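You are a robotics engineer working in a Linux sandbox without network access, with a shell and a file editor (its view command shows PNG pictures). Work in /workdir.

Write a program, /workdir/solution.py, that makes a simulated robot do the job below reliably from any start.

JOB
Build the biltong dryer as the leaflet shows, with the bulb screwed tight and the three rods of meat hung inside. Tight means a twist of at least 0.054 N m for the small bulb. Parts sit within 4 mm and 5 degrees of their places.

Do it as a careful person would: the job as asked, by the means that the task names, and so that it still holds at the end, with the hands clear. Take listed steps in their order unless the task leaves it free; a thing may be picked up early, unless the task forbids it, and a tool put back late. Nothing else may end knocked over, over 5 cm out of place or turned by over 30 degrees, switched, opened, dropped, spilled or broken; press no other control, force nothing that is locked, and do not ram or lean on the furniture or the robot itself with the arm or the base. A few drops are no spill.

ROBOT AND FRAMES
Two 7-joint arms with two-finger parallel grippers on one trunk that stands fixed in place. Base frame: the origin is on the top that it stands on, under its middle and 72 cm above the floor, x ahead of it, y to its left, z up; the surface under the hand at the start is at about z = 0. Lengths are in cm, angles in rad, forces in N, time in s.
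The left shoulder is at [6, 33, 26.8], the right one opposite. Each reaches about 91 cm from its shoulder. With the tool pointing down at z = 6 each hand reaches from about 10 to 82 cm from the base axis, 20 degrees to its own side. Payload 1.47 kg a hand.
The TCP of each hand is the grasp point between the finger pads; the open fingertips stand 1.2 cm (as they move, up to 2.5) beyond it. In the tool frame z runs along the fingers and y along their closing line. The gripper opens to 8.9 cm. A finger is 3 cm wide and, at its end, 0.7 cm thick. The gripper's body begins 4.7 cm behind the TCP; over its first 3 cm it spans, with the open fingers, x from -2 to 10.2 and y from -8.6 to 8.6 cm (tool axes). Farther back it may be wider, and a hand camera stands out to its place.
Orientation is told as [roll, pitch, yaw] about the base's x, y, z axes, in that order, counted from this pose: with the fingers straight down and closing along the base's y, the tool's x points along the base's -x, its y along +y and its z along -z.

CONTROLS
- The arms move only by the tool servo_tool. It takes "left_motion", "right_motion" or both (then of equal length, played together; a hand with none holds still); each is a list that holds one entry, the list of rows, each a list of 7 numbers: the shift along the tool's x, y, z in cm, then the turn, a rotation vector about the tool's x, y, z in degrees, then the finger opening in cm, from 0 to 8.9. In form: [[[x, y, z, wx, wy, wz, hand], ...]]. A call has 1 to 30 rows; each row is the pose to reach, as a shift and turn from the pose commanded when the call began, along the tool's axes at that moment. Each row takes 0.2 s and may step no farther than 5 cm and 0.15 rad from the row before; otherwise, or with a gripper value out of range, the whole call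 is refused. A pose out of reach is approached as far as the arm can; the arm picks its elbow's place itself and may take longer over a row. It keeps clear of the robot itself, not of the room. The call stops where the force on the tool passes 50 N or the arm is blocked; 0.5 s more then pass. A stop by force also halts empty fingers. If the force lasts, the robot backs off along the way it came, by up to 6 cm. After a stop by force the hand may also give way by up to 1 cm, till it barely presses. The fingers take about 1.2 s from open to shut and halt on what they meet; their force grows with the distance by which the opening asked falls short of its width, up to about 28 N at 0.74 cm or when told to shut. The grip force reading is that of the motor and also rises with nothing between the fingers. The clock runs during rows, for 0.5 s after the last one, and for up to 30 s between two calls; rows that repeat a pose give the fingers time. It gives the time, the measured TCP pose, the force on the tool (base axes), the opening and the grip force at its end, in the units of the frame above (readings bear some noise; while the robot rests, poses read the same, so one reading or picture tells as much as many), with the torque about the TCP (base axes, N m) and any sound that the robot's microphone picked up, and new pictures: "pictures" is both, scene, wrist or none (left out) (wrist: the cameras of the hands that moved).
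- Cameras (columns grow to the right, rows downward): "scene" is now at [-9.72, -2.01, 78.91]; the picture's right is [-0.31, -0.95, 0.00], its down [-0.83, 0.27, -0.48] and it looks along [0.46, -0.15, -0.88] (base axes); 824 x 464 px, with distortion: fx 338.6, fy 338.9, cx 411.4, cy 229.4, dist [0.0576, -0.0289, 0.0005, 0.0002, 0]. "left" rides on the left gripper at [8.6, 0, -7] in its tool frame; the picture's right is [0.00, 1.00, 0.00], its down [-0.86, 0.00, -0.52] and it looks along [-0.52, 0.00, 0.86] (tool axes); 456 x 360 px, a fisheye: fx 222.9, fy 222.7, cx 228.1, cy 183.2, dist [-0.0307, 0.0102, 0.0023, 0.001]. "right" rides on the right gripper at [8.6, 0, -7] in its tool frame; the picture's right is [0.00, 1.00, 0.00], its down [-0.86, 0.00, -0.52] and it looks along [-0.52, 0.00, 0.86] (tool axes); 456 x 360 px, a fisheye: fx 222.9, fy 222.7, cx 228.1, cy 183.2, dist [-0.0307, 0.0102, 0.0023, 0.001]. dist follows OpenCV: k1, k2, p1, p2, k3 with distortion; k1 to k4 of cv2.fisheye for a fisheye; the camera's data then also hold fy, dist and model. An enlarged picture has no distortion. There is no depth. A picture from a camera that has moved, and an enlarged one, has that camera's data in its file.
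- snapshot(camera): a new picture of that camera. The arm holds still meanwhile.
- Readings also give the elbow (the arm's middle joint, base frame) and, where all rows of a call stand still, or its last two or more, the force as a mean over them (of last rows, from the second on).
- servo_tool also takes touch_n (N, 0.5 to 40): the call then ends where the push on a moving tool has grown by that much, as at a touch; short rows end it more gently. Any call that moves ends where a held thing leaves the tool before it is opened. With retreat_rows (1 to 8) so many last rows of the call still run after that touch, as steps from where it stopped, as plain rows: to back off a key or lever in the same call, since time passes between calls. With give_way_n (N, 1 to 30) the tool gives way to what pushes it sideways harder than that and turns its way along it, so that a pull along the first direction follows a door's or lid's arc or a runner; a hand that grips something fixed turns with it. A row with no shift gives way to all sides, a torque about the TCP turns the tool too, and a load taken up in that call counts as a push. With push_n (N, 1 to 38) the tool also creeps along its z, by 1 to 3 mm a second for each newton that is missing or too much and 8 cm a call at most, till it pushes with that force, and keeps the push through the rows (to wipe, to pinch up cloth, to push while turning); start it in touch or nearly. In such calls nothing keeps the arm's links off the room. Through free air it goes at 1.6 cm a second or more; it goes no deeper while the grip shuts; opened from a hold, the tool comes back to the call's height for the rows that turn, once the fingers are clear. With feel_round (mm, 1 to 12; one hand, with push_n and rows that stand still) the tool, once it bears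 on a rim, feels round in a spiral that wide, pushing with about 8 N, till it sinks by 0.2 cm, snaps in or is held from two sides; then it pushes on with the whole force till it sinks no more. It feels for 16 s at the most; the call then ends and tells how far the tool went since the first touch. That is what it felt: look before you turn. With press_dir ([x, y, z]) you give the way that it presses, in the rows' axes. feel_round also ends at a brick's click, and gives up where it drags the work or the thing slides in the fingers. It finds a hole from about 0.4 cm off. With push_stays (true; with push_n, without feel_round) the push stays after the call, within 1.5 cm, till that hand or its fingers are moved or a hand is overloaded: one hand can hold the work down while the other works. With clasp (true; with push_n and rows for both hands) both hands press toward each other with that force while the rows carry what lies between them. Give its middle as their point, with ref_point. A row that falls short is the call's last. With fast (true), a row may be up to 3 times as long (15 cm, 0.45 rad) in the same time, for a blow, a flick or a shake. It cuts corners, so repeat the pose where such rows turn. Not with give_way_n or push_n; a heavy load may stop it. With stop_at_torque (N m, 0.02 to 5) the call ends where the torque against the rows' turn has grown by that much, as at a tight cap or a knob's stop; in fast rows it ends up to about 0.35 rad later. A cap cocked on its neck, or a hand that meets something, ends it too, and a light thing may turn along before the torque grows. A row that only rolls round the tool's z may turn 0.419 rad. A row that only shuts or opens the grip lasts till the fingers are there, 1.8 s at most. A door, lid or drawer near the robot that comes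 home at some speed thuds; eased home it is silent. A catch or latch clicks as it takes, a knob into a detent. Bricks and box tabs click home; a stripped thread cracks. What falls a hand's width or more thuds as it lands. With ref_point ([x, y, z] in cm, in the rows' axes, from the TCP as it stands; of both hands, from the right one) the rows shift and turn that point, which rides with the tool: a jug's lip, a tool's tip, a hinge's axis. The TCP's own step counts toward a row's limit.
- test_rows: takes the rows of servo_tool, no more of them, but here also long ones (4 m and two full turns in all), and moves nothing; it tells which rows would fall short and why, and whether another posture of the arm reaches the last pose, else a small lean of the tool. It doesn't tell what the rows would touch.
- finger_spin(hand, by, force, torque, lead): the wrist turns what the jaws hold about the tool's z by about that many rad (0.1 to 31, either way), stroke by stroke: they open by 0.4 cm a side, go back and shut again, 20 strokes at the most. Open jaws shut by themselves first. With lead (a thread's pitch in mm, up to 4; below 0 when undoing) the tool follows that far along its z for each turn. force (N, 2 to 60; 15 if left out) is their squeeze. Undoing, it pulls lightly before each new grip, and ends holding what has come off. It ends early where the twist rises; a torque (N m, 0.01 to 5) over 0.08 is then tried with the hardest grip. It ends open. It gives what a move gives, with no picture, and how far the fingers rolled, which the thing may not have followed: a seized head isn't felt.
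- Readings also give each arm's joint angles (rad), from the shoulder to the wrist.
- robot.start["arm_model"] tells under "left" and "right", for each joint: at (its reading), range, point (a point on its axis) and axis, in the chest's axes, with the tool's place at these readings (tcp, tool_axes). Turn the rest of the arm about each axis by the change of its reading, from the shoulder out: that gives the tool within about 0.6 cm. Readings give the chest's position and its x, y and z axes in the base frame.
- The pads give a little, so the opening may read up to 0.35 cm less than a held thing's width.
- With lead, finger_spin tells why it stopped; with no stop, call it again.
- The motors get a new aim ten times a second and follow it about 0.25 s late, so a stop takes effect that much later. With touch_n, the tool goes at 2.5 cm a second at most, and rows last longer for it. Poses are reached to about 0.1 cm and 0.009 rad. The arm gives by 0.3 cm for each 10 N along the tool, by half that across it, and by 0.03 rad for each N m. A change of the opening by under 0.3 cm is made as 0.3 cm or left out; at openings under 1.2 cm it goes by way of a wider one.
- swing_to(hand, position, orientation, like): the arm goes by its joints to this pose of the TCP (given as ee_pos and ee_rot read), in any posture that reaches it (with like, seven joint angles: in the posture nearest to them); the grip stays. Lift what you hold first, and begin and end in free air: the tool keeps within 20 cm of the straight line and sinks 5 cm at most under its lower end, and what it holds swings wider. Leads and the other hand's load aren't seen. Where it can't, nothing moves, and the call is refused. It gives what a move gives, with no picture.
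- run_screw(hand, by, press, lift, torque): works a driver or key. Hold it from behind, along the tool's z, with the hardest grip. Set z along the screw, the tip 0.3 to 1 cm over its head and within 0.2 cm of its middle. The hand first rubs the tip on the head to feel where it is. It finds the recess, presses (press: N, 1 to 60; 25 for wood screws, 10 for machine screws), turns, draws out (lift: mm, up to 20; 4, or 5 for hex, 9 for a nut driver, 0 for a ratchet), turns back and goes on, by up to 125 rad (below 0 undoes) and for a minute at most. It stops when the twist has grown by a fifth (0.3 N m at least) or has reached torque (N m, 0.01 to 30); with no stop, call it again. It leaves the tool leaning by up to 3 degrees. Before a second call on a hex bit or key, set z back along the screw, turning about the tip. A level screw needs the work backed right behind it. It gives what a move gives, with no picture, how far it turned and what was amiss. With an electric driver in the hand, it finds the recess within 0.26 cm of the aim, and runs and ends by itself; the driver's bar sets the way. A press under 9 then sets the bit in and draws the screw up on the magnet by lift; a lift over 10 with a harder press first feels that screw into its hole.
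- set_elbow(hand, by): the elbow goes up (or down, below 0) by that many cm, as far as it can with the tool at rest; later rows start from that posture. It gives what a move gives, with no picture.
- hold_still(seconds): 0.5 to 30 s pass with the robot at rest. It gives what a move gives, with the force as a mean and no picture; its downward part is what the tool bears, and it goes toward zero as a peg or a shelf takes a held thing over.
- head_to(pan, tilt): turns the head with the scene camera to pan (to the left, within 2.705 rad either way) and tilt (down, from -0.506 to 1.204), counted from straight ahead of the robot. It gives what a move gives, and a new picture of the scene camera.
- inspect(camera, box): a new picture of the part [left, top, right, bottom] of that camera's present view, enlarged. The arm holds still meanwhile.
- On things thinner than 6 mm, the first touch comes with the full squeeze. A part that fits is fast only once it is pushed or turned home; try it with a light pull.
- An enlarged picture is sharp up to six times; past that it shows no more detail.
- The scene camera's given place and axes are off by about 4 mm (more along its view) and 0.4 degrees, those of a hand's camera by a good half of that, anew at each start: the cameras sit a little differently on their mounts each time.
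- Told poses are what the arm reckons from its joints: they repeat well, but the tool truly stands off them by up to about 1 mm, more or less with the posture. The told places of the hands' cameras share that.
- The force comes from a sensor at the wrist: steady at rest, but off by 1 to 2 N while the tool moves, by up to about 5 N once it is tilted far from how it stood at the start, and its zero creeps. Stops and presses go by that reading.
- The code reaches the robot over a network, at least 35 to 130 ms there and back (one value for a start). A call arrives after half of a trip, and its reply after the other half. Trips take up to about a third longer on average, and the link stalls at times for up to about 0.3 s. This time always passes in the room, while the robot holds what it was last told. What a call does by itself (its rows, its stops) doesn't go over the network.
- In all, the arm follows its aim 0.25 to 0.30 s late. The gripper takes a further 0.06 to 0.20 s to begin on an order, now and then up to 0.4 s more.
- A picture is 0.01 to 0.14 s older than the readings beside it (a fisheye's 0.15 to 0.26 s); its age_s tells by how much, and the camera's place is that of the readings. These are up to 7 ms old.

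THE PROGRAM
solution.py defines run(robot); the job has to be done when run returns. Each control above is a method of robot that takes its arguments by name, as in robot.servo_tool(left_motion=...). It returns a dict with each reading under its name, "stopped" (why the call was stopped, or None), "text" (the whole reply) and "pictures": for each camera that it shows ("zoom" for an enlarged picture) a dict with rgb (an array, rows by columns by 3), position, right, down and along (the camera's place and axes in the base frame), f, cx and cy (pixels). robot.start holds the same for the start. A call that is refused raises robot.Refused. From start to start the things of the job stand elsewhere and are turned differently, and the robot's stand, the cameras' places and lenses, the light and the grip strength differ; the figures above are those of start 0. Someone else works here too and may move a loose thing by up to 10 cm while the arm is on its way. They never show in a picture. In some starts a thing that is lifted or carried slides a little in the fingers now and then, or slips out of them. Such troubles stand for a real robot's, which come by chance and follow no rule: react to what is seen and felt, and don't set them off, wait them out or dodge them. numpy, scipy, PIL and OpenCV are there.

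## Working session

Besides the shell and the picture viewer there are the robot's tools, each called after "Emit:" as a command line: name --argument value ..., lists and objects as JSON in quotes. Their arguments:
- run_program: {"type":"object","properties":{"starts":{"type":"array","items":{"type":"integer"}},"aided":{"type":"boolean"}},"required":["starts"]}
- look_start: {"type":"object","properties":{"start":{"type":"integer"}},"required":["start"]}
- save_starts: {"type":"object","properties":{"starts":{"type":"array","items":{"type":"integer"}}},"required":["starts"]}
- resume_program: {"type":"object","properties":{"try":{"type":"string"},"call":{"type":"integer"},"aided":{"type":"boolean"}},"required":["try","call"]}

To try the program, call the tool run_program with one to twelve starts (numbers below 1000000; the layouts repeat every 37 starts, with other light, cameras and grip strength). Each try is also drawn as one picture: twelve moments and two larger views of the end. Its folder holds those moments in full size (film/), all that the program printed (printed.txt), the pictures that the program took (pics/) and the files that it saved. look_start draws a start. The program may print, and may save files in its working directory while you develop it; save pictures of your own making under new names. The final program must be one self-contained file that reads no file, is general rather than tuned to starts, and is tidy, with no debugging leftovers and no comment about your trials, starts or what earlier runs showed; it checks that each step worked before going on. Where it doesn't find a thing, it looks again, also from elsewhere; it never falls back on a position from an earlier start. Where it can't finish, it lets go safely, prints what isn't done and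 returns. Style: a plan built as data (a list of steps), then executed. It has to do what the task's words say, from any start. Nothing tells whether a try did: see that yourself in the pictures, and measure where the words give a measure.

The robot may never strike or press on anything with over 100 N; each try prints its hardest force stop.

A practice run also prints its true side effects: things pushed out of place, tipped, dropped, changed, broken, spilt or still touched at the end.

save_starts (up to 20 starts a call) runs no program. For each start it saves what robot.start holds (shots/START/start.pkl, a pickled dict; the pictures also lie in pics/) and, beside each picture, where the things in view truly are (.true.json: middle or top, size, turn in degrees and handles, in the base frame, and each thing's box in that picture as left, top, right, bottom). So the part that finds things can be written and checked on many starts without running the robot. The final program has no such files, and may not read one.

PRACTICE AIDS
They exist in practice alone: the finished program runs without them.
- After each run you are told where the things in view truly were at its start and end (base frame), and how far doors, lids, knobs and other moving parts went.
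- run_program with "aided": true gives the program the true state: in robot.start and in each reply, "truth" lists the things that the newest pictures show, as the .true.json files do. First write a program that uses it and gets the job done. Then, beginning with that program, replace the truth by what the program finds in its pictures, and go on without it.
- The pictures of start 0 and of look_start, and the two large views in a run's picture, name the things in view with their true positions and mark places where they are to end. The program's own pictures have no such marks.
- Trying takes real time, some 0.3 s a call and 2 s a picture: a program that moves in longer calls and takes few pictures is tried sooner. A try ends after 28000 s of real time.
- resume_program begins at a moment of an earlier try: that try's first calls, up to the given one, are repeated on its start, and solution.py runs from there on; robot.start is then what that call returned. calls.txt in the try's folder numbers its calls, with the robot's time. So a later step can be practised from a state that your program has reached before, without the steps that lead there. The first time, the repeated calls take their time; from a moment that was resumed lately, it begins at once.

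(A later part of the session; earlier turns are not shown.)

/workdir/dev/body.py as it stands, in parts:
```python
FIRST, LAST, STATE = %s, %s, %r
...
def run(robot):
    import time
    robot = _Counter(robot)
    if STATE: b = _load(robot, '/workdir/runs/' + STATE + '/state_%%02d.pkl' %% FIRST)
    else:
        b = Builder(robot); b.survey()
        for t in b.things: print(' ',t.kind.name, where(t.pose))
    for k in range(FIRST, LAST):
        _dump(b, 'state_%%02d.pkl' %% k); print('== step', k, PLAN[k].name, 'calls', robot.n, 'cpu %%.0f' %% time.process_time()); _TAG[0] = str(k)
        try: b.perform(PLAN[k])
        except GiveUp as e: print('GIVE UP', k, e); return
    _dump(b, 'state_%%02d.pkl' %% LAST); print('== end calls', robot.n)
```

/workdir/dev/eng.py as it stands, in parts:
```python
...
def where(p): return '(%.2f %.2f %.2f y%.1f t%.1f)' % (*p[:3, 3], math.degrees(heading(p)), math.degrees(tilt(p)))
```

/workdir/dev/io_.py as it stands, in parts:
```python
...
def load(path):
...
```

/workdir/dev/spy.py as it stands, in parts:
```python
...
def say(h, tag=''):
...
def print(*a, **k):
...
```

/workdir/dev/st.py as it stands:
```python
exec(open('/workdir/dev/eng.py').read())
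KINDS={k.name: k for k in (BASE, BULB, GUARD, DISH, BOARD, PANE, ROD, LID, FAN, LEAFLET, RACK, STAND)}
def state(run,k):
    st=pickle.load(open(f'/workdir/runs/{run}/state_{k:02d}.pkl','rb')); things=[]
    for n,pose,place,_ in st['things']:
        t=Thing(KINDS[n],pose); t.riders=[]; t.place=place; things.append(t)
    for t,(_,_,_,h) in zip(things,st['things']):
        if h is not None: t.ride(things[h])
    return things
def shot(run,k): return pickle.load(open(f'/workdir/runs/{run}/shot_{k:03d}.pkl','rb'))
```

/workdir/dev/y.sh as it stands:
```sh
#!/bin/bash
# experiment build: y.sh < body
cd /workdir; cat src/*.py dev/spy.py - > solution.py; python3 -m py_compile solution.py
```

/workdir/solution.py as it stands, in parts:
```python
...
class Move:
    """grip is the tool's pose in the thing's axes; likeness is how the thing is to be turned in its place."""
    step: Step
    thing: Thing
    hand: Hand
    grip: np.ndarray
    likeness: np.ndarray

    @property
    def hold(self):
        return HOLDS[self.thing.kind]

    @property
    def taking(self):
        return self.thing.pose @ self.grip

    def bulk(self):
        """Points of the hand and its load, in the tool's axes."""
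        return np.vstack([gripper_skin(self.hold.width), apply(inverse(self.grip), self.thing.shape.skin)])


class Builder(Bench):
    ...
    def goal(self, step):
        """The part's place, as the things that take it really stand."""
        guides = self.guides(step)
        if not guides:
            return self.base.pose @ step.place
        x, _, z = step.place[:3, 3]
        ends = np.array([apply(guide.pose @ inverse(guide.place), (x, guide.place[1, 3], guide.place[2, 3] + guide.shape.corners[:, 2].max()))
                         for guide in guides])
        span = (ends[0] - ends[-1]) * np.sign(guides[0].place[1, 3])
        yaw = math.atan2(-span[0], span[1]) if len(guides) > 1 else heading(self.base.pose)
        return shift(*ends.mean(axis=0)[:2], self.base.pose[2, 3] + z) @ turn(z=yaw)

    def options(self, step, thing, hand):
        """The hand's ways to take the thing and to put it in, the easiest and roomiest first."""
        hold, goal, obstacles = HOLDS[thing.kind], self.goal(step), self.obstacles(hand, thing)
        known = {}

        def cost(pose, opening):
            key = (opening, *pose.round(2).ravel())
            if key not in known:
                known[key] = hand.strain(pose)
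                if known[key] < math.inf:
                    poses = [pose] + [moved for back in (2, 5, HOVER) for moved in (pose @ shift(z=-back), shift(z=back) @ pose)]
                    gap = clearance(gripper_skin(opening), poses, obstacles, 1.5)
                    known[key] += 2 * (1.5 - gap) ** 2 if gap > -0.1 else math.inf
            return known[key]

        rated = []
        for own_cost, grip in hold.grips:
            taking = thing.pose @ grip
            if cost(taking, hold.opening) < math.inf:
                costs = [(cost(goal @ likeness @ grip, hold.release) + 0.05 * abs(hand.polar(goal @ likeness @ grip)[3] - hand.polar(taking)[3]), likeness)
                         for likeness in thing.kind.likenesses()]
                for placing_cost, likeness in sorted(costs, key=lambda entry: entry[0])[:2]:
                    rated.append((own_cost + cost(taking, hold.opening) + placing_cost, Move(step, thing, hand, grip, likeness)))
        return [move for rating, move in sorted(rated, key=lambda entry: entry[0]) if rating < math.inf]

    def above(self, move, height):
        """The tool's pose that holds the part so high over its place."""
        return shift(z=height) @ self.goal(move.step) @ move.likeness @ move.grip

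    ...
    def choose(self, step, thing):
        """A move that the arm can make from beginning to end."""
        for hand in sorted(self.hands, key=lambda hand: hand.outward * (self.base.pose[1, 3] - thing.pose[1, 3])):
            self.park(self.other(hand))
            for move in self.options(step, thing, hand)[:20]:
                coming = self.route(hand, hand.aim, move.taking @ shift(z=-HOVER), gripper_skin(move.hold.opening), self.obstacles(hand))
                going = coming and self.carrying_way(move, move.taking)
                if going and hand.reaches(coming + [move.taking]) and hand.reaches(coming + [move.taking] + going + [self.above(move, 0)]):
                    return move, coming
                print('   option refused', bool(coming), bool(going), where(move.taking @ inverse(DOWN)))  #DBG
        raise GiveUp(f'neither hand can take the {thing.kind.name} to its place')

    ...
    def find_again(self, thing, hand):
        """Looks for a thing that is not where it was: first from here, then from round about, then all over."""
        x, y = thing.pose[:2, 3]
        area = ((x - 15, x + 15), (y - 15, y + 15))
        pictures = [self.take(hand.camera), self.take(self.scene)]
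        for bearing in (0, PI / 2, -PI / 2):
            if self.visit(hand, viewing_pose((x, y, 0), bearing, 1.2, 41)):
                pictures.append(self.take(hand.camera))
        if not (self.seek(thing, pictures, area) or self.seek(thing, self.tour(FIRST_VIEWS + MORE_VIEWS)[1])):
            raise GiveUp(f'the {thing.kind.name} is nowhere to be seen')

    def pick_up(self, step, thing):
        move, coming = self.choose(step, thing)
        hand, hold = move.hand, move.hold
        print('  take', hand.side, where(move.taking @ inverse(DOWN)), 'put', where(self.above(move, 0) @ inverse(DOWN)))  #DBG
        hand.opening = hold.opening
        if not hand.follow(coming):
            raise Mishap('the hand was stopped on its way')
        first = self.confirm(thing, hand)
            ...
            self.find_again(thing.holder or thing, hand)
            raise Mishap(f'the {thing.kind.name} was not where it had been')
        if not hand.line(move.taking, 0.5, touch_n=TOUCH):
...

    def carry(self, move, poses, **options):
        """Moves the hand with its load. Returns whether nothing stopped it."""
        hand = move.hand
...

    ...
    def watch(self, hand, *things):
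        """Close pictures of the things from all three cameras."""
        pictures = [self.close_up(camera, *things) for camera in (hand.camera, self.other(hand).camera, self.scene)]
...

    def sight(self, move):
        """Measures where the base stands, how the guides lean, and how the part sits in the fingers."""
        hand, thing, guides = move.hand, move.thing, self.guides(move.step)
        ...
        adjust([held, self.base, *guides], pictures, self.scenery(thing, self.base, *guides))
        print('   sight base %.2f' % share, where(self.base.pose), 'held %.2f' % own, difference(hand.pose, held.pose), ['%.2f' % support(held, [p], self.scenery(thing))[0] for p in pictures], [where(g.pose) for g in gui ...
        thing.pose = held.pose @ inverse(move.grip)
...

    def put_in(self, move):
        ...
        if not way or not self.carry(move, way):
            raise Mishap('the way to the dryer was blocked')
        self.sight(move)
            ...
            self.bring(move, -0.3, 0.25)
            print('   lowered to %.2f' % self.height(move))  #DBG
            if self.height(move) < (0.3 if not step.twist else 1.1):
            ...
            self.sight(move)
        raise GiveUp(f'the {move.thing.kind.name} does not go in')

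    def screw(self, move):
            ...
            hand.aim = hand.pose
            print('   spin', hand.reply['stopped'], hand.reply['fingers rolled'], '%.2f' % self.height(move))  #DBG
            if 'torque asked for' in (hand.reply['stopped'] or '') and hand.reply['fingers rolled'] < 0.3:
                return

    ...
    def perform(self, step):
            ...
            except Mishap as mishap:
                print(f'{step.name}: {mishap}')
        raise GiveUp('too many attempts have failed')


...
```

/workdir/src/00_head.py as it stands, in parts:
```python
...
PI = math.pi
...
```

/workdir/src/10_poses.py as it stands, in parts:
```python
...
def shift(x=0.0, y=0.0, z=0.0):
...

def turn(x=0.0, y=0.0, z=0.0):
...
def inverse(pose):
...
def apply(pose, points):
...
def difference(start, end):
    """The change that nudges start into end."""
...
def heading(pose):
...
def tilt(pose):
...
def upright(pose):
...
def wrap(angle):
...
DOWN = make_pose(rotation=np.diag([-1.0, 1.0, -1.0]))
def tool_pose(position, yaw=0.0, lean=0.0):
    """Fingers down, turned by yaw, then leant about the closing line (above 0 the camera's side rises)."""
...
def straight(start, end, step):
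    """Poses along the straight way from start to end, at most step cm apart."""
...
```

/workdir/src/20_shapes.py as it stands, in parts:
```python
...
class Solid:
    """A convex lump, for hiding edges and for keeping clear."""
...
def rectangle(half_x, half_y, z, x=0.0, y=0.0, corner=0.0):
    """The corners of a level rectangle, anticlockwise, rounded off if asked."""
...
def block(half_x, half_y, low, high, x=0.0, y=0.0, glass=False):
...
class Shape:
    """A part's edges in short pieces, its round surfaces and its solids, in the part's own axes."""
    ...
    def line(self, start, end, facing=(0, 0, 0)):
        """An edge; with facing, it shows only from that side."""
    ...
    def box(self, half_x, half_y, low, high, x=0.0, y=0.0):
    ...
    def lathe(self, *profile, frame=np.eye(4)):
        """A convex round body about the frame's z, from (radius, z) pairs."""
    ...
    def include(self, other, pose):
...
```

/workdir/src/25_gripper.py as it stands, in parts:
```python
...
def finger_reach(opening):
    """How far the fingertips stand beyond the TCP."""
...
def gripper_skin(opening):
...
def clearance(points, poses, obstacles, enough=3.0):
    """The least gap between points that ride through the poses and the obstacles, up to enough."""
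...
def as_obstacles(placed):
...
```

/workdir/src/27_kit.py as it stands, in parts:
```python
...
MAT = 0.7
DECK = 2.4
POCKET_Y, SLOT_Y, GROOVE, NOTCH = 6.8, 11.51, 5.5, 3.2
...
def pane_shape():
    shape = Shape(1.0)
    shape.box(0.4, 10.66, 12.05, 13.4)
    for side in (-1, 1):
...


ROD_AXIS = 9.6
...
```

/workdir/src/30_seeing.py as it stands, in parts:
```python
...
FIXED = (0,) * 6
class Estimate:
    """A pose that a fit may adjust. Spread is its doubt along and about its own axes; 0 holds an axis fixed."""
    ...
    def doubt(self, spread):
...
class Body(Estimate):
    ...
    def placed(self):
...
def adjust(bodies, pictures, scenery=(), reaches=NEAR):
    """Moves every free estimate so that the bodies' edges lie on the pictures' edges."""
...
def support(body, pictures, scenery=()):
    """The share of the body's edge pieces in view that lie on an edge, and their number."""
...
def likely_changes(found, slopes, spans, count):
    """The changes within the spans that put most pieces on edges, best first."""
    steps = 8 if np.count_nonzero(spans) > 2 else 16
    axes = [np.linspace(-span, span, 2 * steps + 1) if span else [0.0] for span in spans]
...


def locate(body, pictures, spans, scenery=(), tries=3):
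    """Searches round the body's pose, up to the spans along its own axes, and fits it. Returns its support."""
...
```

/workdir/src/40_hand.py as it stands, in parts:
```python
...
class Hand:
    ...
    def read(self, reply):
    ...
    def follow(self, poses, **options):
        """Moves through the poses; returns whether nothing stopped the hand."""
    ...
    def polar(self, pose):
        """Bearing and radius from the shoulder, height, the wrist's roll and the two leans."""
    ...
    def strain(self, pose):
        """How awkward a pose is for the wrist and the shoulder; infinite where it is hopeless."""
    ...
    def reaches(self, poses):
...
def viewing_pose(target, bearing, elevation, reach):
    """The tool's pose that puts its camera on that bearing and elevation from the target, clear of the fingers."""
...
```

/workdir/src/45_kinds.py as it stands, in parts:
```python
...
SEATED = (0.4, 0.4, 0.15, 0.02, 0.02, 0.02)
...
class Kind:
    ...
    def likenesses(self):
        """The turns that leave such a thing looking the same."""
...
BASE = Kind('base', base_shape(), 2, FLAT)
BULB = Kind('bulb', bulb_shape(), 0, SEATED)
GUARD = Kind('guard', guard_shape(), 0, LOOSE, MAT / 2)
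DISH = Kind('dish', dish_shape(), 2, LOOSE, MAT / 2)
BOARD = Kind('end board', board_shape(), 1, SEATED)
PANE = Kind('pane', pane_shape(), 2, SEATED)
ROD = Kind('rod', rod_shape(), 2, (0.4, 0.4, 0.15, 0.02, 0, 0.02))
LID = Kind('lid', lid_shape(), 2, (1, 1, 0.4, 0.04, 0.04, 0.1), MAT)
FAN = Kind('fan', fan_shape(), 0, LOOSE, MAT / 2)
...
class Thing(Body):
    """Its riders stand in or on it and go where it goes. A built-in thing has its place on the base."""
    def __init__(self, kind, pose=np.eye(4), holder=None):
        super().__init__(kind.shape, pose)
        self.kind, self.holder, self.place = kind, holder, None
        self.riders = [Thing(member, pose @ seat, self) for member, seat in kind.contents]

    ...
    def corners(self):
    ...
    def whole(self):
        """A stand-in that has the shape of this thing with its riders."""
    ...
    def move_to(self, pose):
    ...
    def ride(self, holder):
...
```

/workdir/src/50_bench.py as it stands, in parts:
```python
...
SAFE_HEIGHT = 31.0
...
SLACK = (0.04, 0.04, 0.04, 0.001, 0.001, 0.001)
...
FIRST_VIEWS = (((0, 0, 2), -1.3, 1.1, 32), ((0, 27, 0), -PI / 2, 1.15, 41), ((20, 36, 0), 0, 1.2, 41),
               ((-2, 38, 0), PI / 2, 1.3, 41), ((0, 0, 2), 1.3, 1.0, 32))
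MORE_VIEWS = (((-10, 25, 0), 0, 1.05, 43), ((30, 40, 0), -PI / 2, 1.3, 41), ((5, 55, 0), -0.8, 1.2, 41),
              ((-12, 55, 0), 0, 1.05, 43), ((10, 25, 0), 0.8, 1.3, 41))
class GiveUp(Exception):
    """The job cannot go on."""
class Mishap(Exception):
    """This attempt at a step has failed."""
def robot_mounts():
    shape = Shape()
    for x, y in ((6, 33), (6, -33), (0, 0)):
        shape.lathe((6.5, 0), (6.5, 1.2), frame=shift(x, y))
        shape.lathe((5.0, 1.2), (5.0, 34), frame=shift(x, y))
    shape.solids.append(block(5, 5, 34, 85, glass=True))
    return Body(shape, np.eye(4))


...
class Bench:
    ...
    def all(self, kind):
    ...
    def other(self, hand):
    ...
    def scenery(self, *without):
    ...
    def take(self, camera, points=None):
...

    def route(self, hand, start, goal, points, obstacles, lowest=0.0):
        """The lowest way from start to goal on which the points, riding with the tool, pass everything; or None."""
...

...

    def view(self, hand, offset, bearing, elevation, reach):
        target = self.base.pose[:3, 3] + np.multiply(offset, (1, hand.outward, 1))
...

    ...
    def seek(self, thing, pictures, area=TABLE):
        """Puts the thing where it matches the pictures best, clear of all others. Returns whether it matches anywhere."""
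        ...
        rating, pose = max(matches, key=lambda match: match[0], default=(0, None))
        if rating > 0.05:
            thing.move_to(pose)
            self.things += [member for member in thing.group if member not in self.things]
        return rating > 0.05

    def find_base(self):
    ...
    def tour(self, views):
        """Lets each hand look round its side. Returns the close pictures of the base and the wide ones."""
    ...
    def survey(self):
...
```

View /workdir/pics/a.png

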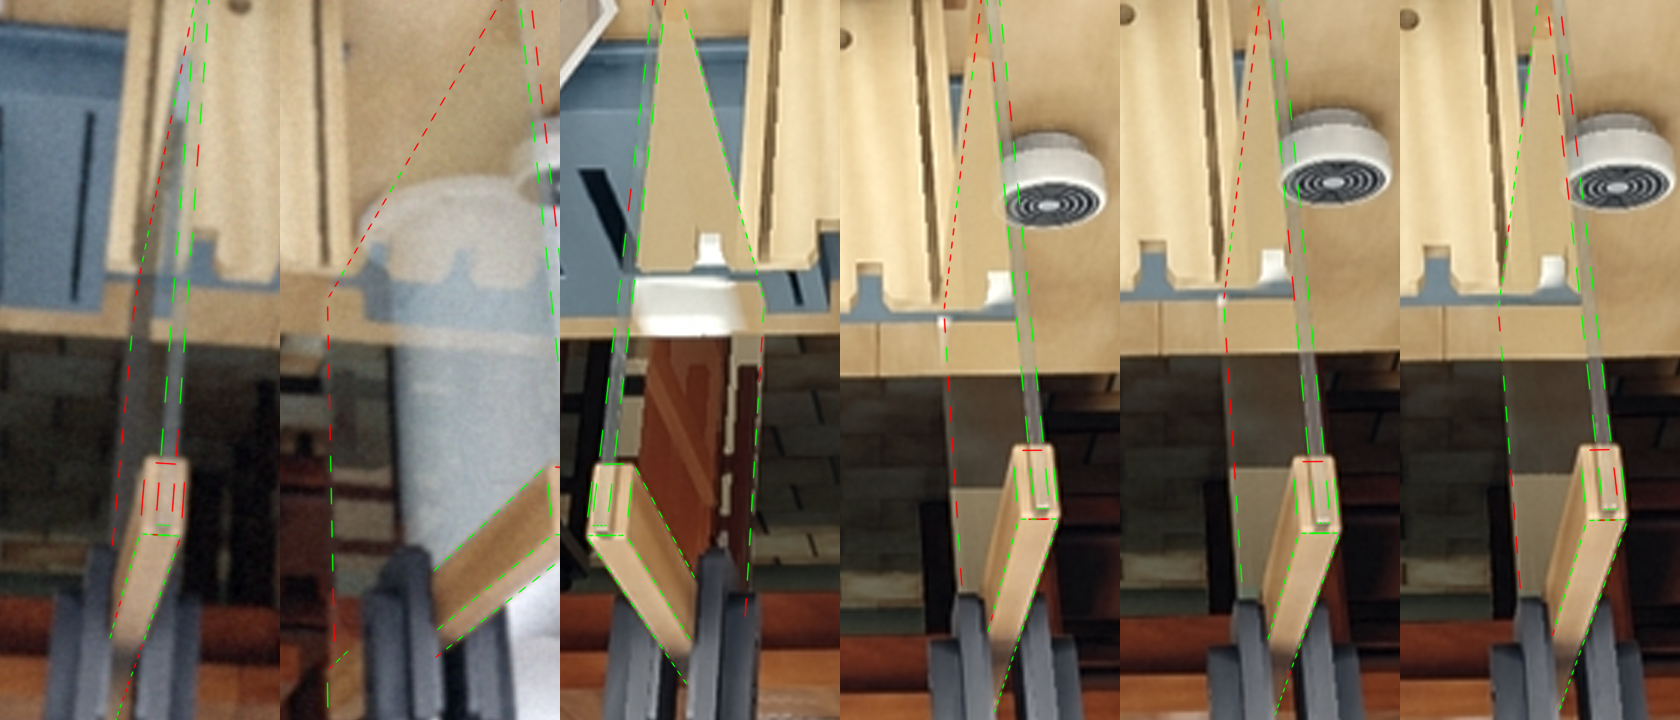

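```bash
cd /workdir && cp -r src /workdir/dev/src_018 && python3 - <<'EOF'
def sub(path, old, new, count=1):
    s=open(path).read(); assert old in s, (path, old); open(path,'w').write(s.replace(old,new,count))
sub('src/27_kit.py','shape.box(0.4, 10.66, 12.05, 13.4)','shape.box(0.4, 10.66, 11.92, 13.4)')
sub('src/30_seeing.py','steps = 8 if np.count_nonzero(spans) > 2 else 16','steps = 11 if np.count_nonzero(spans) > 2 else 16')
sub('src/45_kinds.py','''        self.kind, self.holder, self.place = kind, holder, None
''','''        self.kind, self.holder, self.place, self.lost = kind, holder, None, False
''')
sub('src/50_bench.py','''    for x, y in ((6, 33), (6, -33), (0, 0)):
        shape.lathe((6.5, 0), (6.5, 1.2), frame=shift(x, y))
        shape.lathe((5.0, 1.2), (5.0, 34), frame=shift(x, y))
    shape.solids.append(block(5, 5, 34, 85, glass=True))
''','''    for y in (33, -33):
        shape.lathe((6.5, 0), (6.5, 1.2), frame=shift(6, y))
        shape.lathe((4.8, 1.2), (4.8, 32), frame=shift(6, y))
    shape.lathe((5.2, 0), (5.2, 4.6))
    shape.solids += [block(10, 3, 4.5, 9.2, x=-2.3), Solid(rectangle(2.2, 1.8, 9) + rectangle(2.2, 1.8, 72, x=-13))]
''')
s=open('src/50_bench.py').read()
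old=s[s.index('    def route(self'):s.index('    def view(self')]
new='''    def routes(self, hand, start, goal, points, obstacles, lowest=0.0):
        """Ways from start to goal on which the points, riding with the tool, pass everything: low and roomy ones first."""
        heights = max(lowest, start[2, 3], goal[2, 3]) + np.arange(0, 36, 3.0)
        for margin, lead in itertools.product((1.5, 0.5), (0.0, 10.0)):
            for height in heights:
                rise, across, fall = hand.way(start, goal, height, lead)
                if clearance(points, across, obstacles, margin + 0.1) > margin:
                    yield rise + across + fall
                    break

    def way_to(self, hand, goal, points, obstacles, lowest=0.0, beyond=()):
        """The first route from here that the arm can make, with the poses beyond it; or None."""
        ways = self.routes(hand, hand.aim, goal, points, obstacles, lowest)
        return next((way for way in itertools.islice(ways, 2) if hand.reaches([*way, *beyond])), None)

    def visit(self, hand, goal):
        """Takes the empty hand to a pose. Returns whether it got there."""
        way = self.way_to(hand, goal, gripper_skin(hand.opening), self.obstacles(hand), SAFE_HEIGHT)
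        if not way: print('   visit not possible', hand.side, where(goal @ inverse(DOWN)))  #DBG
        return bool(way) and hand.follow(way)

'''
s=s.replace(old,new)
s=s.replace('''        if rating > 0.05:
            thing.move_to(pose)
''','''        if rating > 0.05:
            thing.move_to(min((pose @ likeness for likeness in kind.likenesses()),
                              key=lambda alike: abs(wrap(heading(alike) - heading(thing.pose)))))
''')
open('src/50_bench.py','w').write(s)
EOF
cat > src/55_plan.py <<'EOF'


# ---------------------------------------------------------------- the plan

ALONG, ACROSS = (0, PI), (PI / 2, -PI / 2)
ALL_ROUND = np.arange(24) * PI / 12
LEANS = (0.0, 0.26, -0.26, 0.52, -0.52)


@dataclass
class Hold:
    """The opening before, the width held and the opening after; grips are (cost, the tool's pose in the part's axes)."""
    opening: float
    width: float
    release: float
    grips: list


def pinch(spot, width, yaw, lean=0.0):
    """The tool's pose whose fingers, shut to that width, reach down to the spot."""
    return tool_pose(np.add(spot, (0, 0, finger_reach(width) * math.cos(lean) + 1.55 * abs(math.sin(lean)))), yaw, lean)


def pinches(spot, width, yaws, leans=(0.0,), cost=0.0):
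    return [(cost + 2 * abs(lean), pinch(spot, width, yaw, lean)) for yaw in yaws for lean in leans]


HOLDS = {
    BULB: Hold(4.5, 2.56, 4.5, pinches((0, 0, 2.2), 2.56, ALL_ROUND, (0.0, 0.17, -0.17))
               + pinches((0, 0, 3.0), 2.56, ALL_ROUND, cost=1.5)),
    GUARD: Hold(7.2, 5.05, 6.5, pinches((0, 0, 3.6), 5.05, ALL_ROUND, LEANS)),
    DISH: Hold(2.6, 0.3, 1.6, [grip for side in (-1, 1) for grip in pinches((0, side * 2.7, 1.0), 0.3, ALONG, LEANS)
                               + pinches((side * 4.4, 0, 1.0), 0.3, ACROSS, LEANS, cost=0.3)]),
    BOARD: Hold(3.0, 1.2, 2.6, pinches((0, 0, 11.9), 1.2, ACROSS)),
    PANE: Hold(2.8, 0.8, 2.2, pinches((0, 0, 10.6), 0.8, ACROSS)),
    ROD: Hold(2.0, 0.8, 1.4, [(abs(roll), shift(z=ROD_AXIS) @ turn(y=roll) @ pinch((0, 0, -1.4), 0.8, yaw))
                              for roll in (0, 0.25, -0.25, 0.42, -0.42) for yaw in ACROSS]),
    LID: Hold(7.4, 5.5, 7.0, pinches((0, 0, 1.78), 5.5, ALL_ROUND, LEANS)),
    FAN: Hold(7.5, 5.55, 7.0, pinches((0, 0, 0.95), 5.55, ALL_ROUND, LEANS)),
}


@dataclass
class Step:
    """place is the part's pose on the base. Counted from there, the part comes among others at the height entry, meets
    what takes it at the height mouth, and is in below the height play. guide is the kind of part that takes it, if not
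    the base; short is where the fingers must stop; twist is in N m."""
    name: str
    kind: Kind
    place: np.ndarray
    entry: float
    mouth: float
    play: float = 0.5
    guide: Kind = None
    short: float = 0.0
    twist: float = 0.0


PLAN = [
    Step('screw in the bulb', BULB, shift(z=3.1), 1.3, 1.3, 1.05, twist=0.08),
    Step('set the guard over the bulb', GUARD, shift(z=DECK), 5.8, 0.6, 0.25),
    Step('set the left dish in its pocket', DISH, shift(0, POCKET_Y, 1.0), 1.4, 1.4, 0.75, short=0.45),
    Step('set the right dish in its pocket', DISH, shift(0, -POCKET_Y, 1.0), 1.4, 1.4, 0.75, short=0.45),
    Step('stand the left end board in its slot', BOARD, shift(0, SLOT_Y, 1.0) @ turn(z=PI / 2), 3.0, 1.4),
    Step('stand the right end board in its slot', BOARD, shift(0, -SLOT_Y, 1.0) @ turn(z=-PI / 2), 3.0, 1.4),
    Step('slide the far pane down its grooves', PANE, shift(GROOVE, 0, DECK), 13.4, 13.4, guide=BOARD),
    Step('slide the near pane down its grooves', PANE, shift(-GROOVE, 0, DECK), 13.4, 13.4, guide=BOARD),
    Step('hang the far rod in its notches', ROD, shift(NOTCH, 0, 5.2), 10.6, 1.4, guide=BOARD),
    Step('hang the near rod in its notches', ROD, shift(-NOTCH, 0, 5.2), 10.6, 1.4, guide=BOARD),
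    Step('hang the middle rod in its notches', ROD, shift(0, 0, 5.2), 10.6, 1.4, guide=BOARD),
    Step('put on the lid', LID, shift(z=15.1), 0.8, 0.8, guide=BOARD),
    Step('set the fan in the collar', FAN, shift(z=16.95), 1.35, 1.35, 0.7, guide=LID),
]
EOF
cat > src/60_build.py <<'EOF'


# ---------------------------------------------------------------- building

HOVER = 8.0
TOUCH = 4.0
SURE, LIKELY = 0.45, 0.3
HELD = (0.5, 0.04, 0.5, 0.01, 0.1, 0.01)
ATTEMPTS = 6
NUDGES = ((0, 0), (0, 0), (0, 0.15), (0, -0.15), (0.1, 0), (-0.1, 0), (0, 0.3), (0, -0.3), (0.2, 0), (-0.2, 0))


@dataclass
class Move:
    """grip is the tool's pose in the thing's axes; likeness is how the thing is to be turned in its place."""
    step: Step
    thing: Thing
    hand: Hand
    grip: np.ndarray
    likeness: np.ndarray = None
    origin: np.ndarray = None

    @property
    def hold(self):
        return HOLDS[self.thing.kind]

    @property
    def taking(self):
        return self.thing.pose @ self.grip

    def bulk(self):
        """Points of the hand and its load, in the tool's axes."""
        return np.vstack([gripper_skin(self.hold.width), apply(inverse(self.grip), self.thing.shape.skin)])


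class Builder(Bench):
    def __init__(self, robot):
        super().__init__(robot)
        self.carried = None

    def guides(self, step):
        return [thing for thing in self.base.riders if thing.kind is step.guide]

    def goal(self, step):
        """The part's place, as the things that take it really stand."""
        guides = self.guides(step)
        if not guides:
            return self.base.pose @ step.place
        x, _, z = step.place[:3, 3]
        ends = np.array([apply(guide.pose @ inverse(guide.place), (x, guide.place[1, 3], guide.place[2, 3] + guide.shape.corners[:, 2].max()))
                         for guide in guides])
        span = (ends[0] - ends[-1]) * np.sign(guides[0].place[1, 3])
        yaw = math.atan2(-span[0], span[1]) if len(guides) > 1 else heading(self.base.pose)
        return shift(*ends.mean(axis=0)[:2], self.base.pose[2, 3] + z) @ turn(z=yaw)

    def options(self, step, thing, hand):
        """The hand's ways to take the thing and to put it in, the easiest and roomiest first."""
        hold, goal, obstacles = HOLDS[thing.kind], shift(z=step.short) @ self.goal(step), self.obstacles(hand, thing)
        known = {}

        def cost(pose, opening):
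            key = (opening, *pose.round(2).ravel())
            if key not in known:
                known[key] = hand.strain(pose)
                over = [moved for back in (1, 3, 5, HOVER) for moved in (pose @ shift(z=-back), shift(z=back) @ pose)]
                for poses, weight in (([pose], 0.7), (over, 1.5)):
                    if known[key] < math.inf:
                        gap = clearance(gripper_skin(opening), poses, obstacles, 1.5)
                        known[key] += weight * (1.5 - gap) ** 2 if gap > -0.1 else math.inf
            return known[key]

        rated = []
        for own_cost, grip in hold.grips:
            taking = thing.pose @ grip
            if cost(taking, hold.opening) < math.inf:
                ends = [(goal @ likeness @ grip, likeness) for likeness in thing.kind.likenesses()]
                costs = [(cost(end, hold.release) + 0.05 * abs(hand.polar(end)[3] - hand.polar(taking)[3]), likeness)
                         for end, likeness in ends]
                placing_cost, likeness = min(costs, key=lambda entry: entry[0])
                rated.append((own_cost + cost(taking, hold.opening) + placing_cost, Move(step, thing, hand, grip, likeness)))
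        return [move for rating, move in sorted(rated, key=lambda entry: entry[0]) if rating < math.inf]

    def above(self, move, height):
        """The tool's pose that holds the part so high over its place."""
        return shift(z=height) @ self.goal(move.step) @ move.likeness @ move.grip

    def height(self, move):
        return (move.hand.pose @ inverse(move.grip))[2, 3] - self.goal(move.step)[2, 3]

    def choose(self, step, thing):
        """A move that the arm can make from beginning to end, and the way to its beginning."""
        for hand in sorted(self.hands, key=lambda hand: hand.outward * (self.base.pose[1, 3] - thing.pose[1, 3])):
            self.park(self.other(hand))
            for move in self.options(step, thing, hand)[:40]:
                going = next(self.routes(hand, move.taking, self.above(move, step.entry + 1.2), move.bulk(),
                                         self.obstacles(hand, thing)), None)
                coming = going and self.way_to(hand, move.taking @ shift(z=-HOVER), gripper_skin(move.hold.opening),
                                               self.obstacles(hand), beyond=[move.taking, *going, self.above(move, 0)])
                if coming:
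                    return move, coming
                print('   option refused', hand.side, bool(going), where(move.taking @ inverse(DOWN)))  #DBG
        raise GiveUp(f'neither hand can take the {thing.kind.name} to its place')

    def examine(self, thing, pictures, span, starts=()):
        """Fits the thing and its riders to close pictures, also from other starts. Returns the fit's support."""
        fits = []
        for start in (thing.pose, *starts):
            seen = thing.whole()
            seen.pose = start
            seen.doubt(thing.kind.doubt)
            fits.append((locate(seen, pictures, (span, span, 0, 0, 0, 0), self.scenery(*thing.group)), seen.pose))
        share, pose = max(fits, key=lambda fit: fit[0])
        print('   examine', thing.kind.name, ' '.join('%.2f' % f[0] for f in fits), where(thing.pose), '->', where(pose), pictures[-1].number)  #DBG
        if share > LIKELY:
            thing.move_to(pose)
        return share

    def close_up(self, camera, *things):
        return self.take(camera, np.vstack([shifted for thing in things for shifted in (thing.corners - 1.0, thing.corners + 1.0)]))

    def find_again(self, thing):
        """Looks for a thing that is not where it was: first round about, then all over."""
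        x, y = thing.pose[:2, 3]
        hand = min(self.hands, key=lambda hand: hand.outward * (self.base.pose[1, 3] - y))
        pictures = [self.take(hand.camera), self.take(self.scene)]
        self.park(self.other(hand))
        for bearing in np.array([0, 2, -2, 1, -1, 3, -3, 4]) * PI / 4:
            view = viewing_pose((x, y, 0), bearing, 1.2, 41)
            if len(pictures) < 5 and hand.strain(view) < math.inf and self.visit(hand, view):
                pictures.append(self.take(hand.camera))
        self.park(hand)
        pictures.append(self.take(self.scene))
        if not (self.seek(thing, pictures, ((x - 15, x + 15), (y - 15, y + 15)))
                or self.seek(thing, self.tour(FIRST_VIEWS + MORE_VIEWS)[1])):
            raise GiveUp(f'the {thing.kind.name} is nowhere to be seen')

    def close_in(self, move, sure):
        """Goes from over the thing down to it, looking on the way. Returns whether it stayed there and nothing was met."""
        hand, thing = move.hand, move.thing
        own, scene = self.close_up(hand.camera, thing), self.close_up(self.scene, thing.holder or thing)
        scene.slack = Estimate(np.eye(4), SLACK)
        if thing.holder:
            share = min(self.examine(thing.holder, [self.take(hand.camera), scene], 1.0), self.examine(thing, [own], 0.3))
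        else:
            x, y, _ = apply(thing.pose, (0, 0, thing.shape.corners[:, 2].max()))
            share = self.examine(thing, [scene, own], 1.0, [shift(x, y, z) @ turn(z=heading(thing.pose)) for z in (0, MAT)])
        if share < sure or not hand.line(move.taking @ shift(z=-4.5), 0.5, touch_n=TOUCH):
            return False
        near = self.close_up(hand.camera, thing)
        self.examine(thing, [own, near], 0.3)
        print('   near %.2f' % support(thing, [near], self.scenery(thing))[0])  #DBG
        return support(thing, [near], self.scenery(thing))[0] > LIKELY and hand.line(move.taking, 0.5, touch_n=TOUCH)

    def pick_up(self, step, thing):
        sure = LIKELY if thing.lost else SURE
        if thing.lost:
            self.find_again(thing.holder or thing)
        move, coming = self.choose(step, thing)
        hand, hold = move.hand, move.hold
        print('  take', hand.side, where(move.taking @ inverse(DOWN)), 'put', where(self.above(move, 0) @ inverse(DOWN)))  #DBG
        hand.opening, thing.lost = hold.opening, True
        if not hand.follow(coming):
            raise Mishap('the hand was stopped on its way')
        if self.close_in(move, sure):
            hand.grip(0.0)
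            say(hand, '   gripped')  #DBG
            if -0.25 < hand.width - hold.width < 0.35 and self.examine(copy.copy(thing), [self.close_up(hand.camera, thing)], 0.5) > LIKELY:
                move.origin, thing.lost, self.carried = thing.pose, False, move
                return move
            hand.grip(hold.opening)
        say(hand, '   failed')  #DBG
        hand.line(hand.aim @ shift(z=-5))
        raise Mishap(f'the {thing.kind.name} was not where it had been')

    def carry(self, move, poses, **options):
        """Moves the hand with its load. Returns whether nothing stopped it."""
        hand, thing = move.hand, move.thing
        free = hand.follow(poses, **options)
        if not free: say(hand, '   stop')  #DBG
        thing.pose = hand.pose @ inverse(move.grip)
        if hand.width < max(0.4 * move.hold.width, move.hold.width - 0.5):
            print('SLIP', thing.kind.name, where(thing.pose), hand.reply['text'][-400:])  #DBG
            thing.ride(None)
            thing.pose, thing.lost, self.carried = upright(shift(z=-thing.pose[2, 3]) @ thing.pose), True, None
            raise Mishap(f'the {thing.kind.name} slipped from the fingers')
        return free

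    def bring(self, move, height, nudge=(0, 0), step=1.0):
        goal = shift(*self.base.pose[:2, :2] @ nudge) @ self.above(move, height)
        return self.carry(move, straight(move.hand.aim, goal, step), touch_n=TOUCH)

    def watch(self, hand, *things):
        """Close pictures of the things from all three cameras."""
        pictures = [self.close_up(camera, *things) for camera in (hand.camera, self.other(hand).camera, self.scene)]
        for picture in pictures:
            picture.slack = Estimate(np.eye(4), SLACK)
        return pictures

    def follow_base(self, pictures):
        """Fits the dryer, as far as it is built, to the pictures. Returns whether it is still about where it was."""
        rest = self.scenery(*self.base.group)
        for spans in ((0.6, 0.6, 0, 0, 0, 0), (2.5, 2.5, 0, 0, 0, 0.2)):
            dryer = self.base.whole()
            share = locate(dryer, pictures, spans, rest, 2)
            print('   base %.2f' % share, where(dryer.pose))  #DBG
            if share > SURE + 0.1:
                break
        if share > SURE:
            self.base.move_to(dryer.pose)
        return share > SURE

    def sight(self, move):
        """Measures where the base stands, how the guides lean, and how the part sits in the fingers."""
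        hand, thing, guides = move.hand, move.thing, self.guides(move.step)
        pictures = self.watch(hand, thing, *(guides or [self.base]))
        if not self.follow_base(pictures):
            self.base.lost = True
            raise Mishap('the base was not where it had been')
        for spans in ((1.0, 0, 1.6, 0, 0.2, 0), (2.5, 0, 2.5, 0, 0.5, 0)):
            held = Body(Shape(), hand.pose, HELD)
            held.shape.include(thing.shape, inverse(move.grip))
            share = locate(held, pictures, spans, self.scenery(thing))
            if share > SURE:
                break
        if share < LIKELY:
            raise Mishap(f'the {thing.kind.name} sits wrongly in the fingers')
        for guide in guides:
            guide.doubt(SEATED)
        self.base.doubt((0.05, 0.05, 0.02, 0.001, 0.001, 0.003))
        adjust([held, self.base, *guides], pictures, self.scenery(thing, self.base, *guides))
        print('   sight', where(self.base.pose), 'held %.2f' % share, difference(hand.pose, held.pose), ['%.2f' % support(held, [p], self.scenery(thing))[0] for p in pictures], [where(g.pose) for g in guides], pictures[0].number)  #DBG
        thing.pose = held.pose @ inverse(move.grip)
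        move.grip = inverse(thing.pose) @ hand.pose
        if not thing.kind.turns:
            move.likeness = turn(z=heading(thing.pose) - heading(self.goal(move.step)))

    def carry_to(self, move, goal, **options):
        way = self.way_to(move.hand, goal, move.bulk(), self.obstacles(move.hand, move.thing))
        return bool(way) and self.carry(move, way, **options)

    def put_in(self, move):
        step, hand = move.step, move.hand
        if not self.carry_to(move, self.above(move, step.entry + 1.2)):
            raise Mishap('the way to the dryer was blocked')
        move.thing.ride(None)
        self.sight(move)
        if step.entry > step.mouth + 2:
            self.bring(move, step.entry + 0.5)
            self.bring(move, step.mouth + 1.2)
            self.sight(move)
        for nudge in NUDGES:
            self.bring(move, step.mouth + 0.5, nudge)
            self.bring(move, -0.3, nudge, 0.25)
            print('   lowered to %.2f' % self.height(move), nudge)  #DBG
            if self.height(move) < step.play:
                return
            self.carry(move, straight(hand.aim, shift(z=max(1.0, step.mouth + 1.0 - self.height(move))) @ hand.aim, 1.0))
            self.sight(move)
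        raise Mishap(f'the {move.thing.kind.name} does not go in')

    def screw(self, move):
        hand = move.hand
        hand.grip(move.hold.release)
        self.carried = None
        move.grip = pinch((0, 0, 3.0), move.hold.width, heading(move.grip @ inverse(DOWN)))
        hand.line(self.above(move, self.height(move)))
        for _ in range(6):
            hand.read(self.robot.finger_spin(hand=hand.side, by=25, torque=move.step.twist, lead=2.8))
            hand.aim = hand.pose
            print('   spin', hand.reply['stopped'], hand.reply['fingers rolled'], '%.2f' % self.height(move))  #DBG
            if 'torque asked for' in (hand.reply['stopped'] or '') and hand.reply['fingers rolled'] < 0.3:
                return
        self.let_go(move)
        raise GiveUp('the bulb does not get tight')

    def let_go(self, move):
        hand = move.hand
        hand.grip(move.hold.release)
        self.carried = None
        hand.line(hand.aim @ shift(z=-4), 1.0)
        hand.line(shift(z=5) @ hand.aim)

    def put_back(self):
        """Sets what a hand still holds down where it came from, or failing that on what lies under it."""
        move = self.carried
        if not self.carry_to(move, move.origin @ move.grip, touch_n=TOUCH):
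            self.carry(move, straight(move.hand.aim, shift(z=-move.thing.corners[:, 2].min()) @ move.hand.aim, 0.5), touch_n=TOUCH)
        self.let_go(move)

    def check(self, move):
        """Looks whether the part sits in its place, and if so counts it as built in."""
        thing, step = move.thing, move.step
        pictures = self.watch(move.hand, thing)
        self.follow_base(pictures)
        goal = self.goal(step) @ move.likeness
        released, thing.pose = thing.pose, goal
        share = self.examine(thing, pictures, 0.5, [released])
        error = difference(goal, thing.pose)
        print('   placed', error)  #DBG
        if share < LIKELY or np.linalg.norm(error[:3]) > 0.38 or np.linalg.norm(error[3:5]) > 0.08:
            thing.lost = share < LIKELY
            raise (GiveUp if step.twist else Mishap)(f'the {thing.kind.name} does not sit in its place')
        thing.place = step.place @ move.likeness
        thing.ride(self.base)

    def perform(self, step):
        for _ in range(ATTEMPTS):
            thing = next((thing for thing in self.all(step.kind) if thing.place is None), None)
            if not thing:
                raise GiveUp(f'the {step.kind.name} is nowhere to be seen')
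            try:
                if self.carried:
                    self.put_back()
                if self.base.lost:
                    self.find_again(self.base)
                    self.base.lost = False
                move = self.pick_up(step, thing)
                self.put_in(move)
                if step.twist:
                    self.screw(move)
                self.let_go(move)
                self.check(move)
                return
            except Mishap as mishap:
                print(f'{step.name}: {mishap}')
        raise GiveUp('too many attempts have failed')

    def stand_back(self):
        """Empties the hands and takes them out of the way."""
        for action in [self.put_back] * bool(self.carried) + [functools.partial(self.park, hand) for hand in self.hands]:
            try:
                action()
            except (GiveUp, Mishap, self.robot.Refused) as trouble:
                print(trouble)
EOF
cat > src/90_run.py <<'EOF'


def run(robot):
    builder, steps = Builder(robot), list(PLAN)
    try:
        builder.survey()
        while steps:
            builder.perform(steps[0])
            steps.pop(0)
        print('The dryer is built.')
    except (GiveUp, robot.Refused) as reason:
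        print(f'Stopped because {reason}. Not done: {"; ".join(step.name for step in steps)}.')
    builder.stand_back()
EOF
python3 - <<'EOF'
s=open('/workdir/dev/body.py').read()
s=s.replace("except GiveUp as e: print('GIVE UP', k, e); return","except GiveUp as e: print('GIVE UP', k, e); b.stand_back(); return")
s=s.replace("print('== end calls', robot.n)","print('== end calls', robot.n)\n    if LAST == len(PLAN): b.stand_back()")
open('/workdir/dev/body.py','w').write(s)
EOF
cat > dev/fake.py <<'EOF'
exec(open('/workdir/dev/st.py').read())
class Fake:
    Refused=RuntimeError
    def test_rows(s,**k): return {'text':'every row is in reach'}
def builder(run,k):
    st=pickle.load(open(f'/workdir/runs/{run}/state_{k:02d}.pkl','rb')); r=Fake(); r.start=st['start']; b=Builder(r)
    b.things=state(run,k); b.base=b.all(BASE)[0]; b.room=[Solid(c) for c in st['room']]
    for c, m in zip((b.scene, b.hands[0].camera, b.hands[1].camera), st['mounts']): c.mount.pose = m; c.mount.doubt(FIXED)
    for h,(aim,op,rep) in zip(b.hands,st['hands']): h.aim,h.opening=aim,op; h.read(rep)
    def park(h):
        x,y=b.base.pose[:2,3]+(0,35*h.outward); ahead=6+math.sqrt(max(28**2-(y-h.shoulder[1])**2,18**2))
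        h.aim=h.pose=tool_pose((ahead,y,36),math.atan2(-35*h.outward,x-ahead),-0.35); h.elbow=np.array([0,40*h.outward,55.])
    b.park=park
    return b
EOF
cat > dev/t14.py <<'EOF'
exec(open('/workdir/dev/fake.py').read())
import time
for run in ('018_start1','018_start2'):
  for k,step in enumerate(PLAN):
    b=builder(run,k)
    if step.kind is ROD:
        rods=[t for t in b.all(ROD) if t.place is not None]
        for t,s in zip(rods,PLAN[8:]): t.pose=b.goal(s)
    thing=next(t for t in b.all(step.kind) if t.place is None); t0=time.time()
    m,c=b.choose(step,thing)
    g=[clearance(gripper_skin(o),[p],b.obstacles(m.hand,thing)) for p,o in((m.taking,m.hold.opening),(b.above(m,step.short),m.hold.release))]
    print(k,step.kind.name,m.hand.side,where(m.taking@inverse(DOWN)),where(b.above(m,0)@inverse(DOWN)),'grip z %.2f'%m.grip[2,3],np.round(g,2),'%.1fs'%(time.time()-t0))
EOF
python3 dev/t14.py
```

```text
0 bulb left (34.07 18.96 5.63 y30.0 t9.7) (31.16 -13.57 8.01 y0.0 t9.7) grip z 4.91 [0.57 1.15] 0.5s
1 guard left (61.65 23.36 5.58 y135.0 t1.6) (31.14 -13.49 8.23 y90.0 t0.1) grip z 5.85 [1.99 1.95] 1.3s
2 dish left (32.10 29.79 3.93 y96.4 t0.3) (35.55 -6.75 4.45 y89.5 t0.1) grip z 3.45 [0.81 0.25] 0.4s
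3 dish left (28.93 40.12 3.83 y93.1 t5.8) (30.98 -22.99 4.45 y-0.5 t0.1) grip z 3.45 [1.15 0.25] 0.4s
4 end board left (48.10 22.95 15.00 y90.0 t0.1) (31.17 -1.96 15.38 y179.5 t0.0) grip z 14.39 [0.42 3.  ] 0.2s
5 end board left (52.72 22.96 15.02 y-90.1 t0.2) (30.94 -24.99 15.39 y179.4 t0.1) grip z 14.39 [3. 3.] 0.1s
6 pane left (39.46 22.97 13.69 y90.0 t0.3) (36.57 -13.60 15.45 y89.3 t0.0) grip z 13.08 [0.38 3.  ] 0.2s
7 pane left (43.68 23.01 13.64 y90.0 t0.3) (25.55 -13.46 15.44 y89.3 t0.0) grip z 13.08 [3. 3.] 0.1s
8 rod right (36.12 -54.14 14.30 y91.5 t14.3) (34.03 -13.57 15.86 y89.2 t14.3) grip z 10.64 [ 1.68 -0.04] 0.2s
9 rod right (40.28 -53.95 14.31 y91.1 t14.2) (28.20 -13.54 15.88 y-90.8 t14.3) grip z 10.64 [ 1.68 -0.02] 0.1s
10 rod right (44.63 -53.94 14.32 y-89.0 t0.2) (31.18 -13.58 15.92 y-90.7 t0.0) grip z 10.68 [3.   0.73] 0.1s
11 lid right (16.47 -60.12 4.66 y52.0 t0.3) (31.18 -13.56 19.09 y164.4 t0.0) grip z 3.96 [2.11 1.94] 0.9s
12 fan left (18.83 16.74 3.60 y135.1 t13.8) (31.24 -13.56 20.44 y134.5 t14.9) grip z 3.45 [1.04 0.78] 1.3s
0 bulb left (29.05 24.04 5.74 y30.1 t9.7) (26.15 -8.48 8.05 y0.1 t9.8) grip z 4.91 [0.57 1.15] 0.5s
1 guard left (56.88 26.68 5.60 y135.0 t3.3) (26.19 -8.43 8.29 y75.1 t0.0) grip z 5.85 [1.76 1.67] 1.0s
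2 dish left (26.52 50.67 3.71 y164.5 t4.0) (26.72 1.47 4.51 y179.1 t0.0) grip z 3.45 [1.09 0.25] 0.3s
3 dish left (24.71 24.96 4.63 y73.4 t16.0) (26.45 -17.53 4.83 y-0.9 t15.0) grip z 3.76 [0.96 0.25] 0.2s
4 end board left (43.12 28.03 15.11 y90.0 t0.1) (26.73 3.50 15.43 y179.1 t0.1) grip z 14.39 [0.42 3.  ] 0.1s
5 end board left (47.72 28.08 15.12 y90.0 t0.1) (26.35 -19.49 15.41 y-0.9 t0.1) grip z 14.39 [3. 3.] 0.1s
6 pane left (34.42 28.00 13.77 y89.9 t0.2) (32.06 -8.12 15.49 y89.3 t0.0) grip z 13.08 [0.38 3.  ] 0.1s
7 pane left (38.73 28.11 13.74 y90.1 t0.1) (21.07 -7.99 15.50 y89.4 t0.0) grip z 13.08 [3. 3.] 0.1s
8 rod right (37.14 -47.75 14.33 y-97.7 t14.3) (29.51 -8.10 15.85 y-90.6 t14.3) grip z 10.64 [ 1.68 -0.01] 0.1s
9 rod right (41.15 -48.29 14.29 y82.5 t24.0) (23.85 -8.03 15.78 y-90.7 t24.1) grip z 10.58 [1.74 0.06] 0.1s
10 rod right (45.68 -48.90 14.39 y-97.5 t0.0) (26.59 -8.09 15.88 y-90.7 t0.0) grip z 10.68 [3.   0.73] 0.1s
11 lid right (24.45 -45.98 4.64 y172.0 t0.3) (26.62 -8.06 19.05 y179.3 t0.0) grip z 3.96 [2.14 1.96] 0.7s
12 fan left (4.32 21.54 4.06 y90.0 t30.4) (26.65 -8.05 20.57 y134.2 t29.8) grip z 3.60 [1.8  0.78] 0.3s
```

```bash
cd /workdir && sed -i 's/ROD: Hold(2.0, 0.8, 1.4,/ROD: Hold(2.0, 0.8, 1.25,/; s/pinch((0, 0, -1.4), 0.8, yaw)/pinch((0, 0, -1.25), 0.8, yaw)/' src/55_plan.py && cat > dev/grid_body.py <<'EOF'
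def run(robot):
    b = Builder(robot)
    b.find_base()
    b.park(b.hands[1]); b.park(b.hands[0])
    print('base', where(b.base.pose))
    rng = np.random.default_rng(int(abs(b.base.pose[1,3])))
    mounts = as_obstacles(b.mounts.placed())
    for step in (PLAN[1], PLAN[3], PLAN[12]):
        print(step.name)
        for y in (8, 12, 16, 20, 23, 33, 43, 47, 53):
            line = ''
            for x in (-3, 1, 5, 9, 13, 17):
                t = Thing(step.kind, shift(x, y, 0) @ turn(z=rng.uniform(0, 6.28)))
                if clearance(t.shape.skin, [t.pose], mounts) < 0.8: line += '     .    '; continue
                b.things = [b.base, t]
                try:
                    m, c = b.choose(step, t); line += ' %s t%2.0f r%3.0f' % (m.hand.side[0], math.degrees(tilt(m.taking @ inverse(DOWN))), math.degrees(m.hand.polar(m.taking)[3]))
                except GiveUp: line += '   FAIL   '
            print('y%2d' % y, line)
EOF
dev/y.sh < dev/grid_body.py
```

```text
(no output)
```

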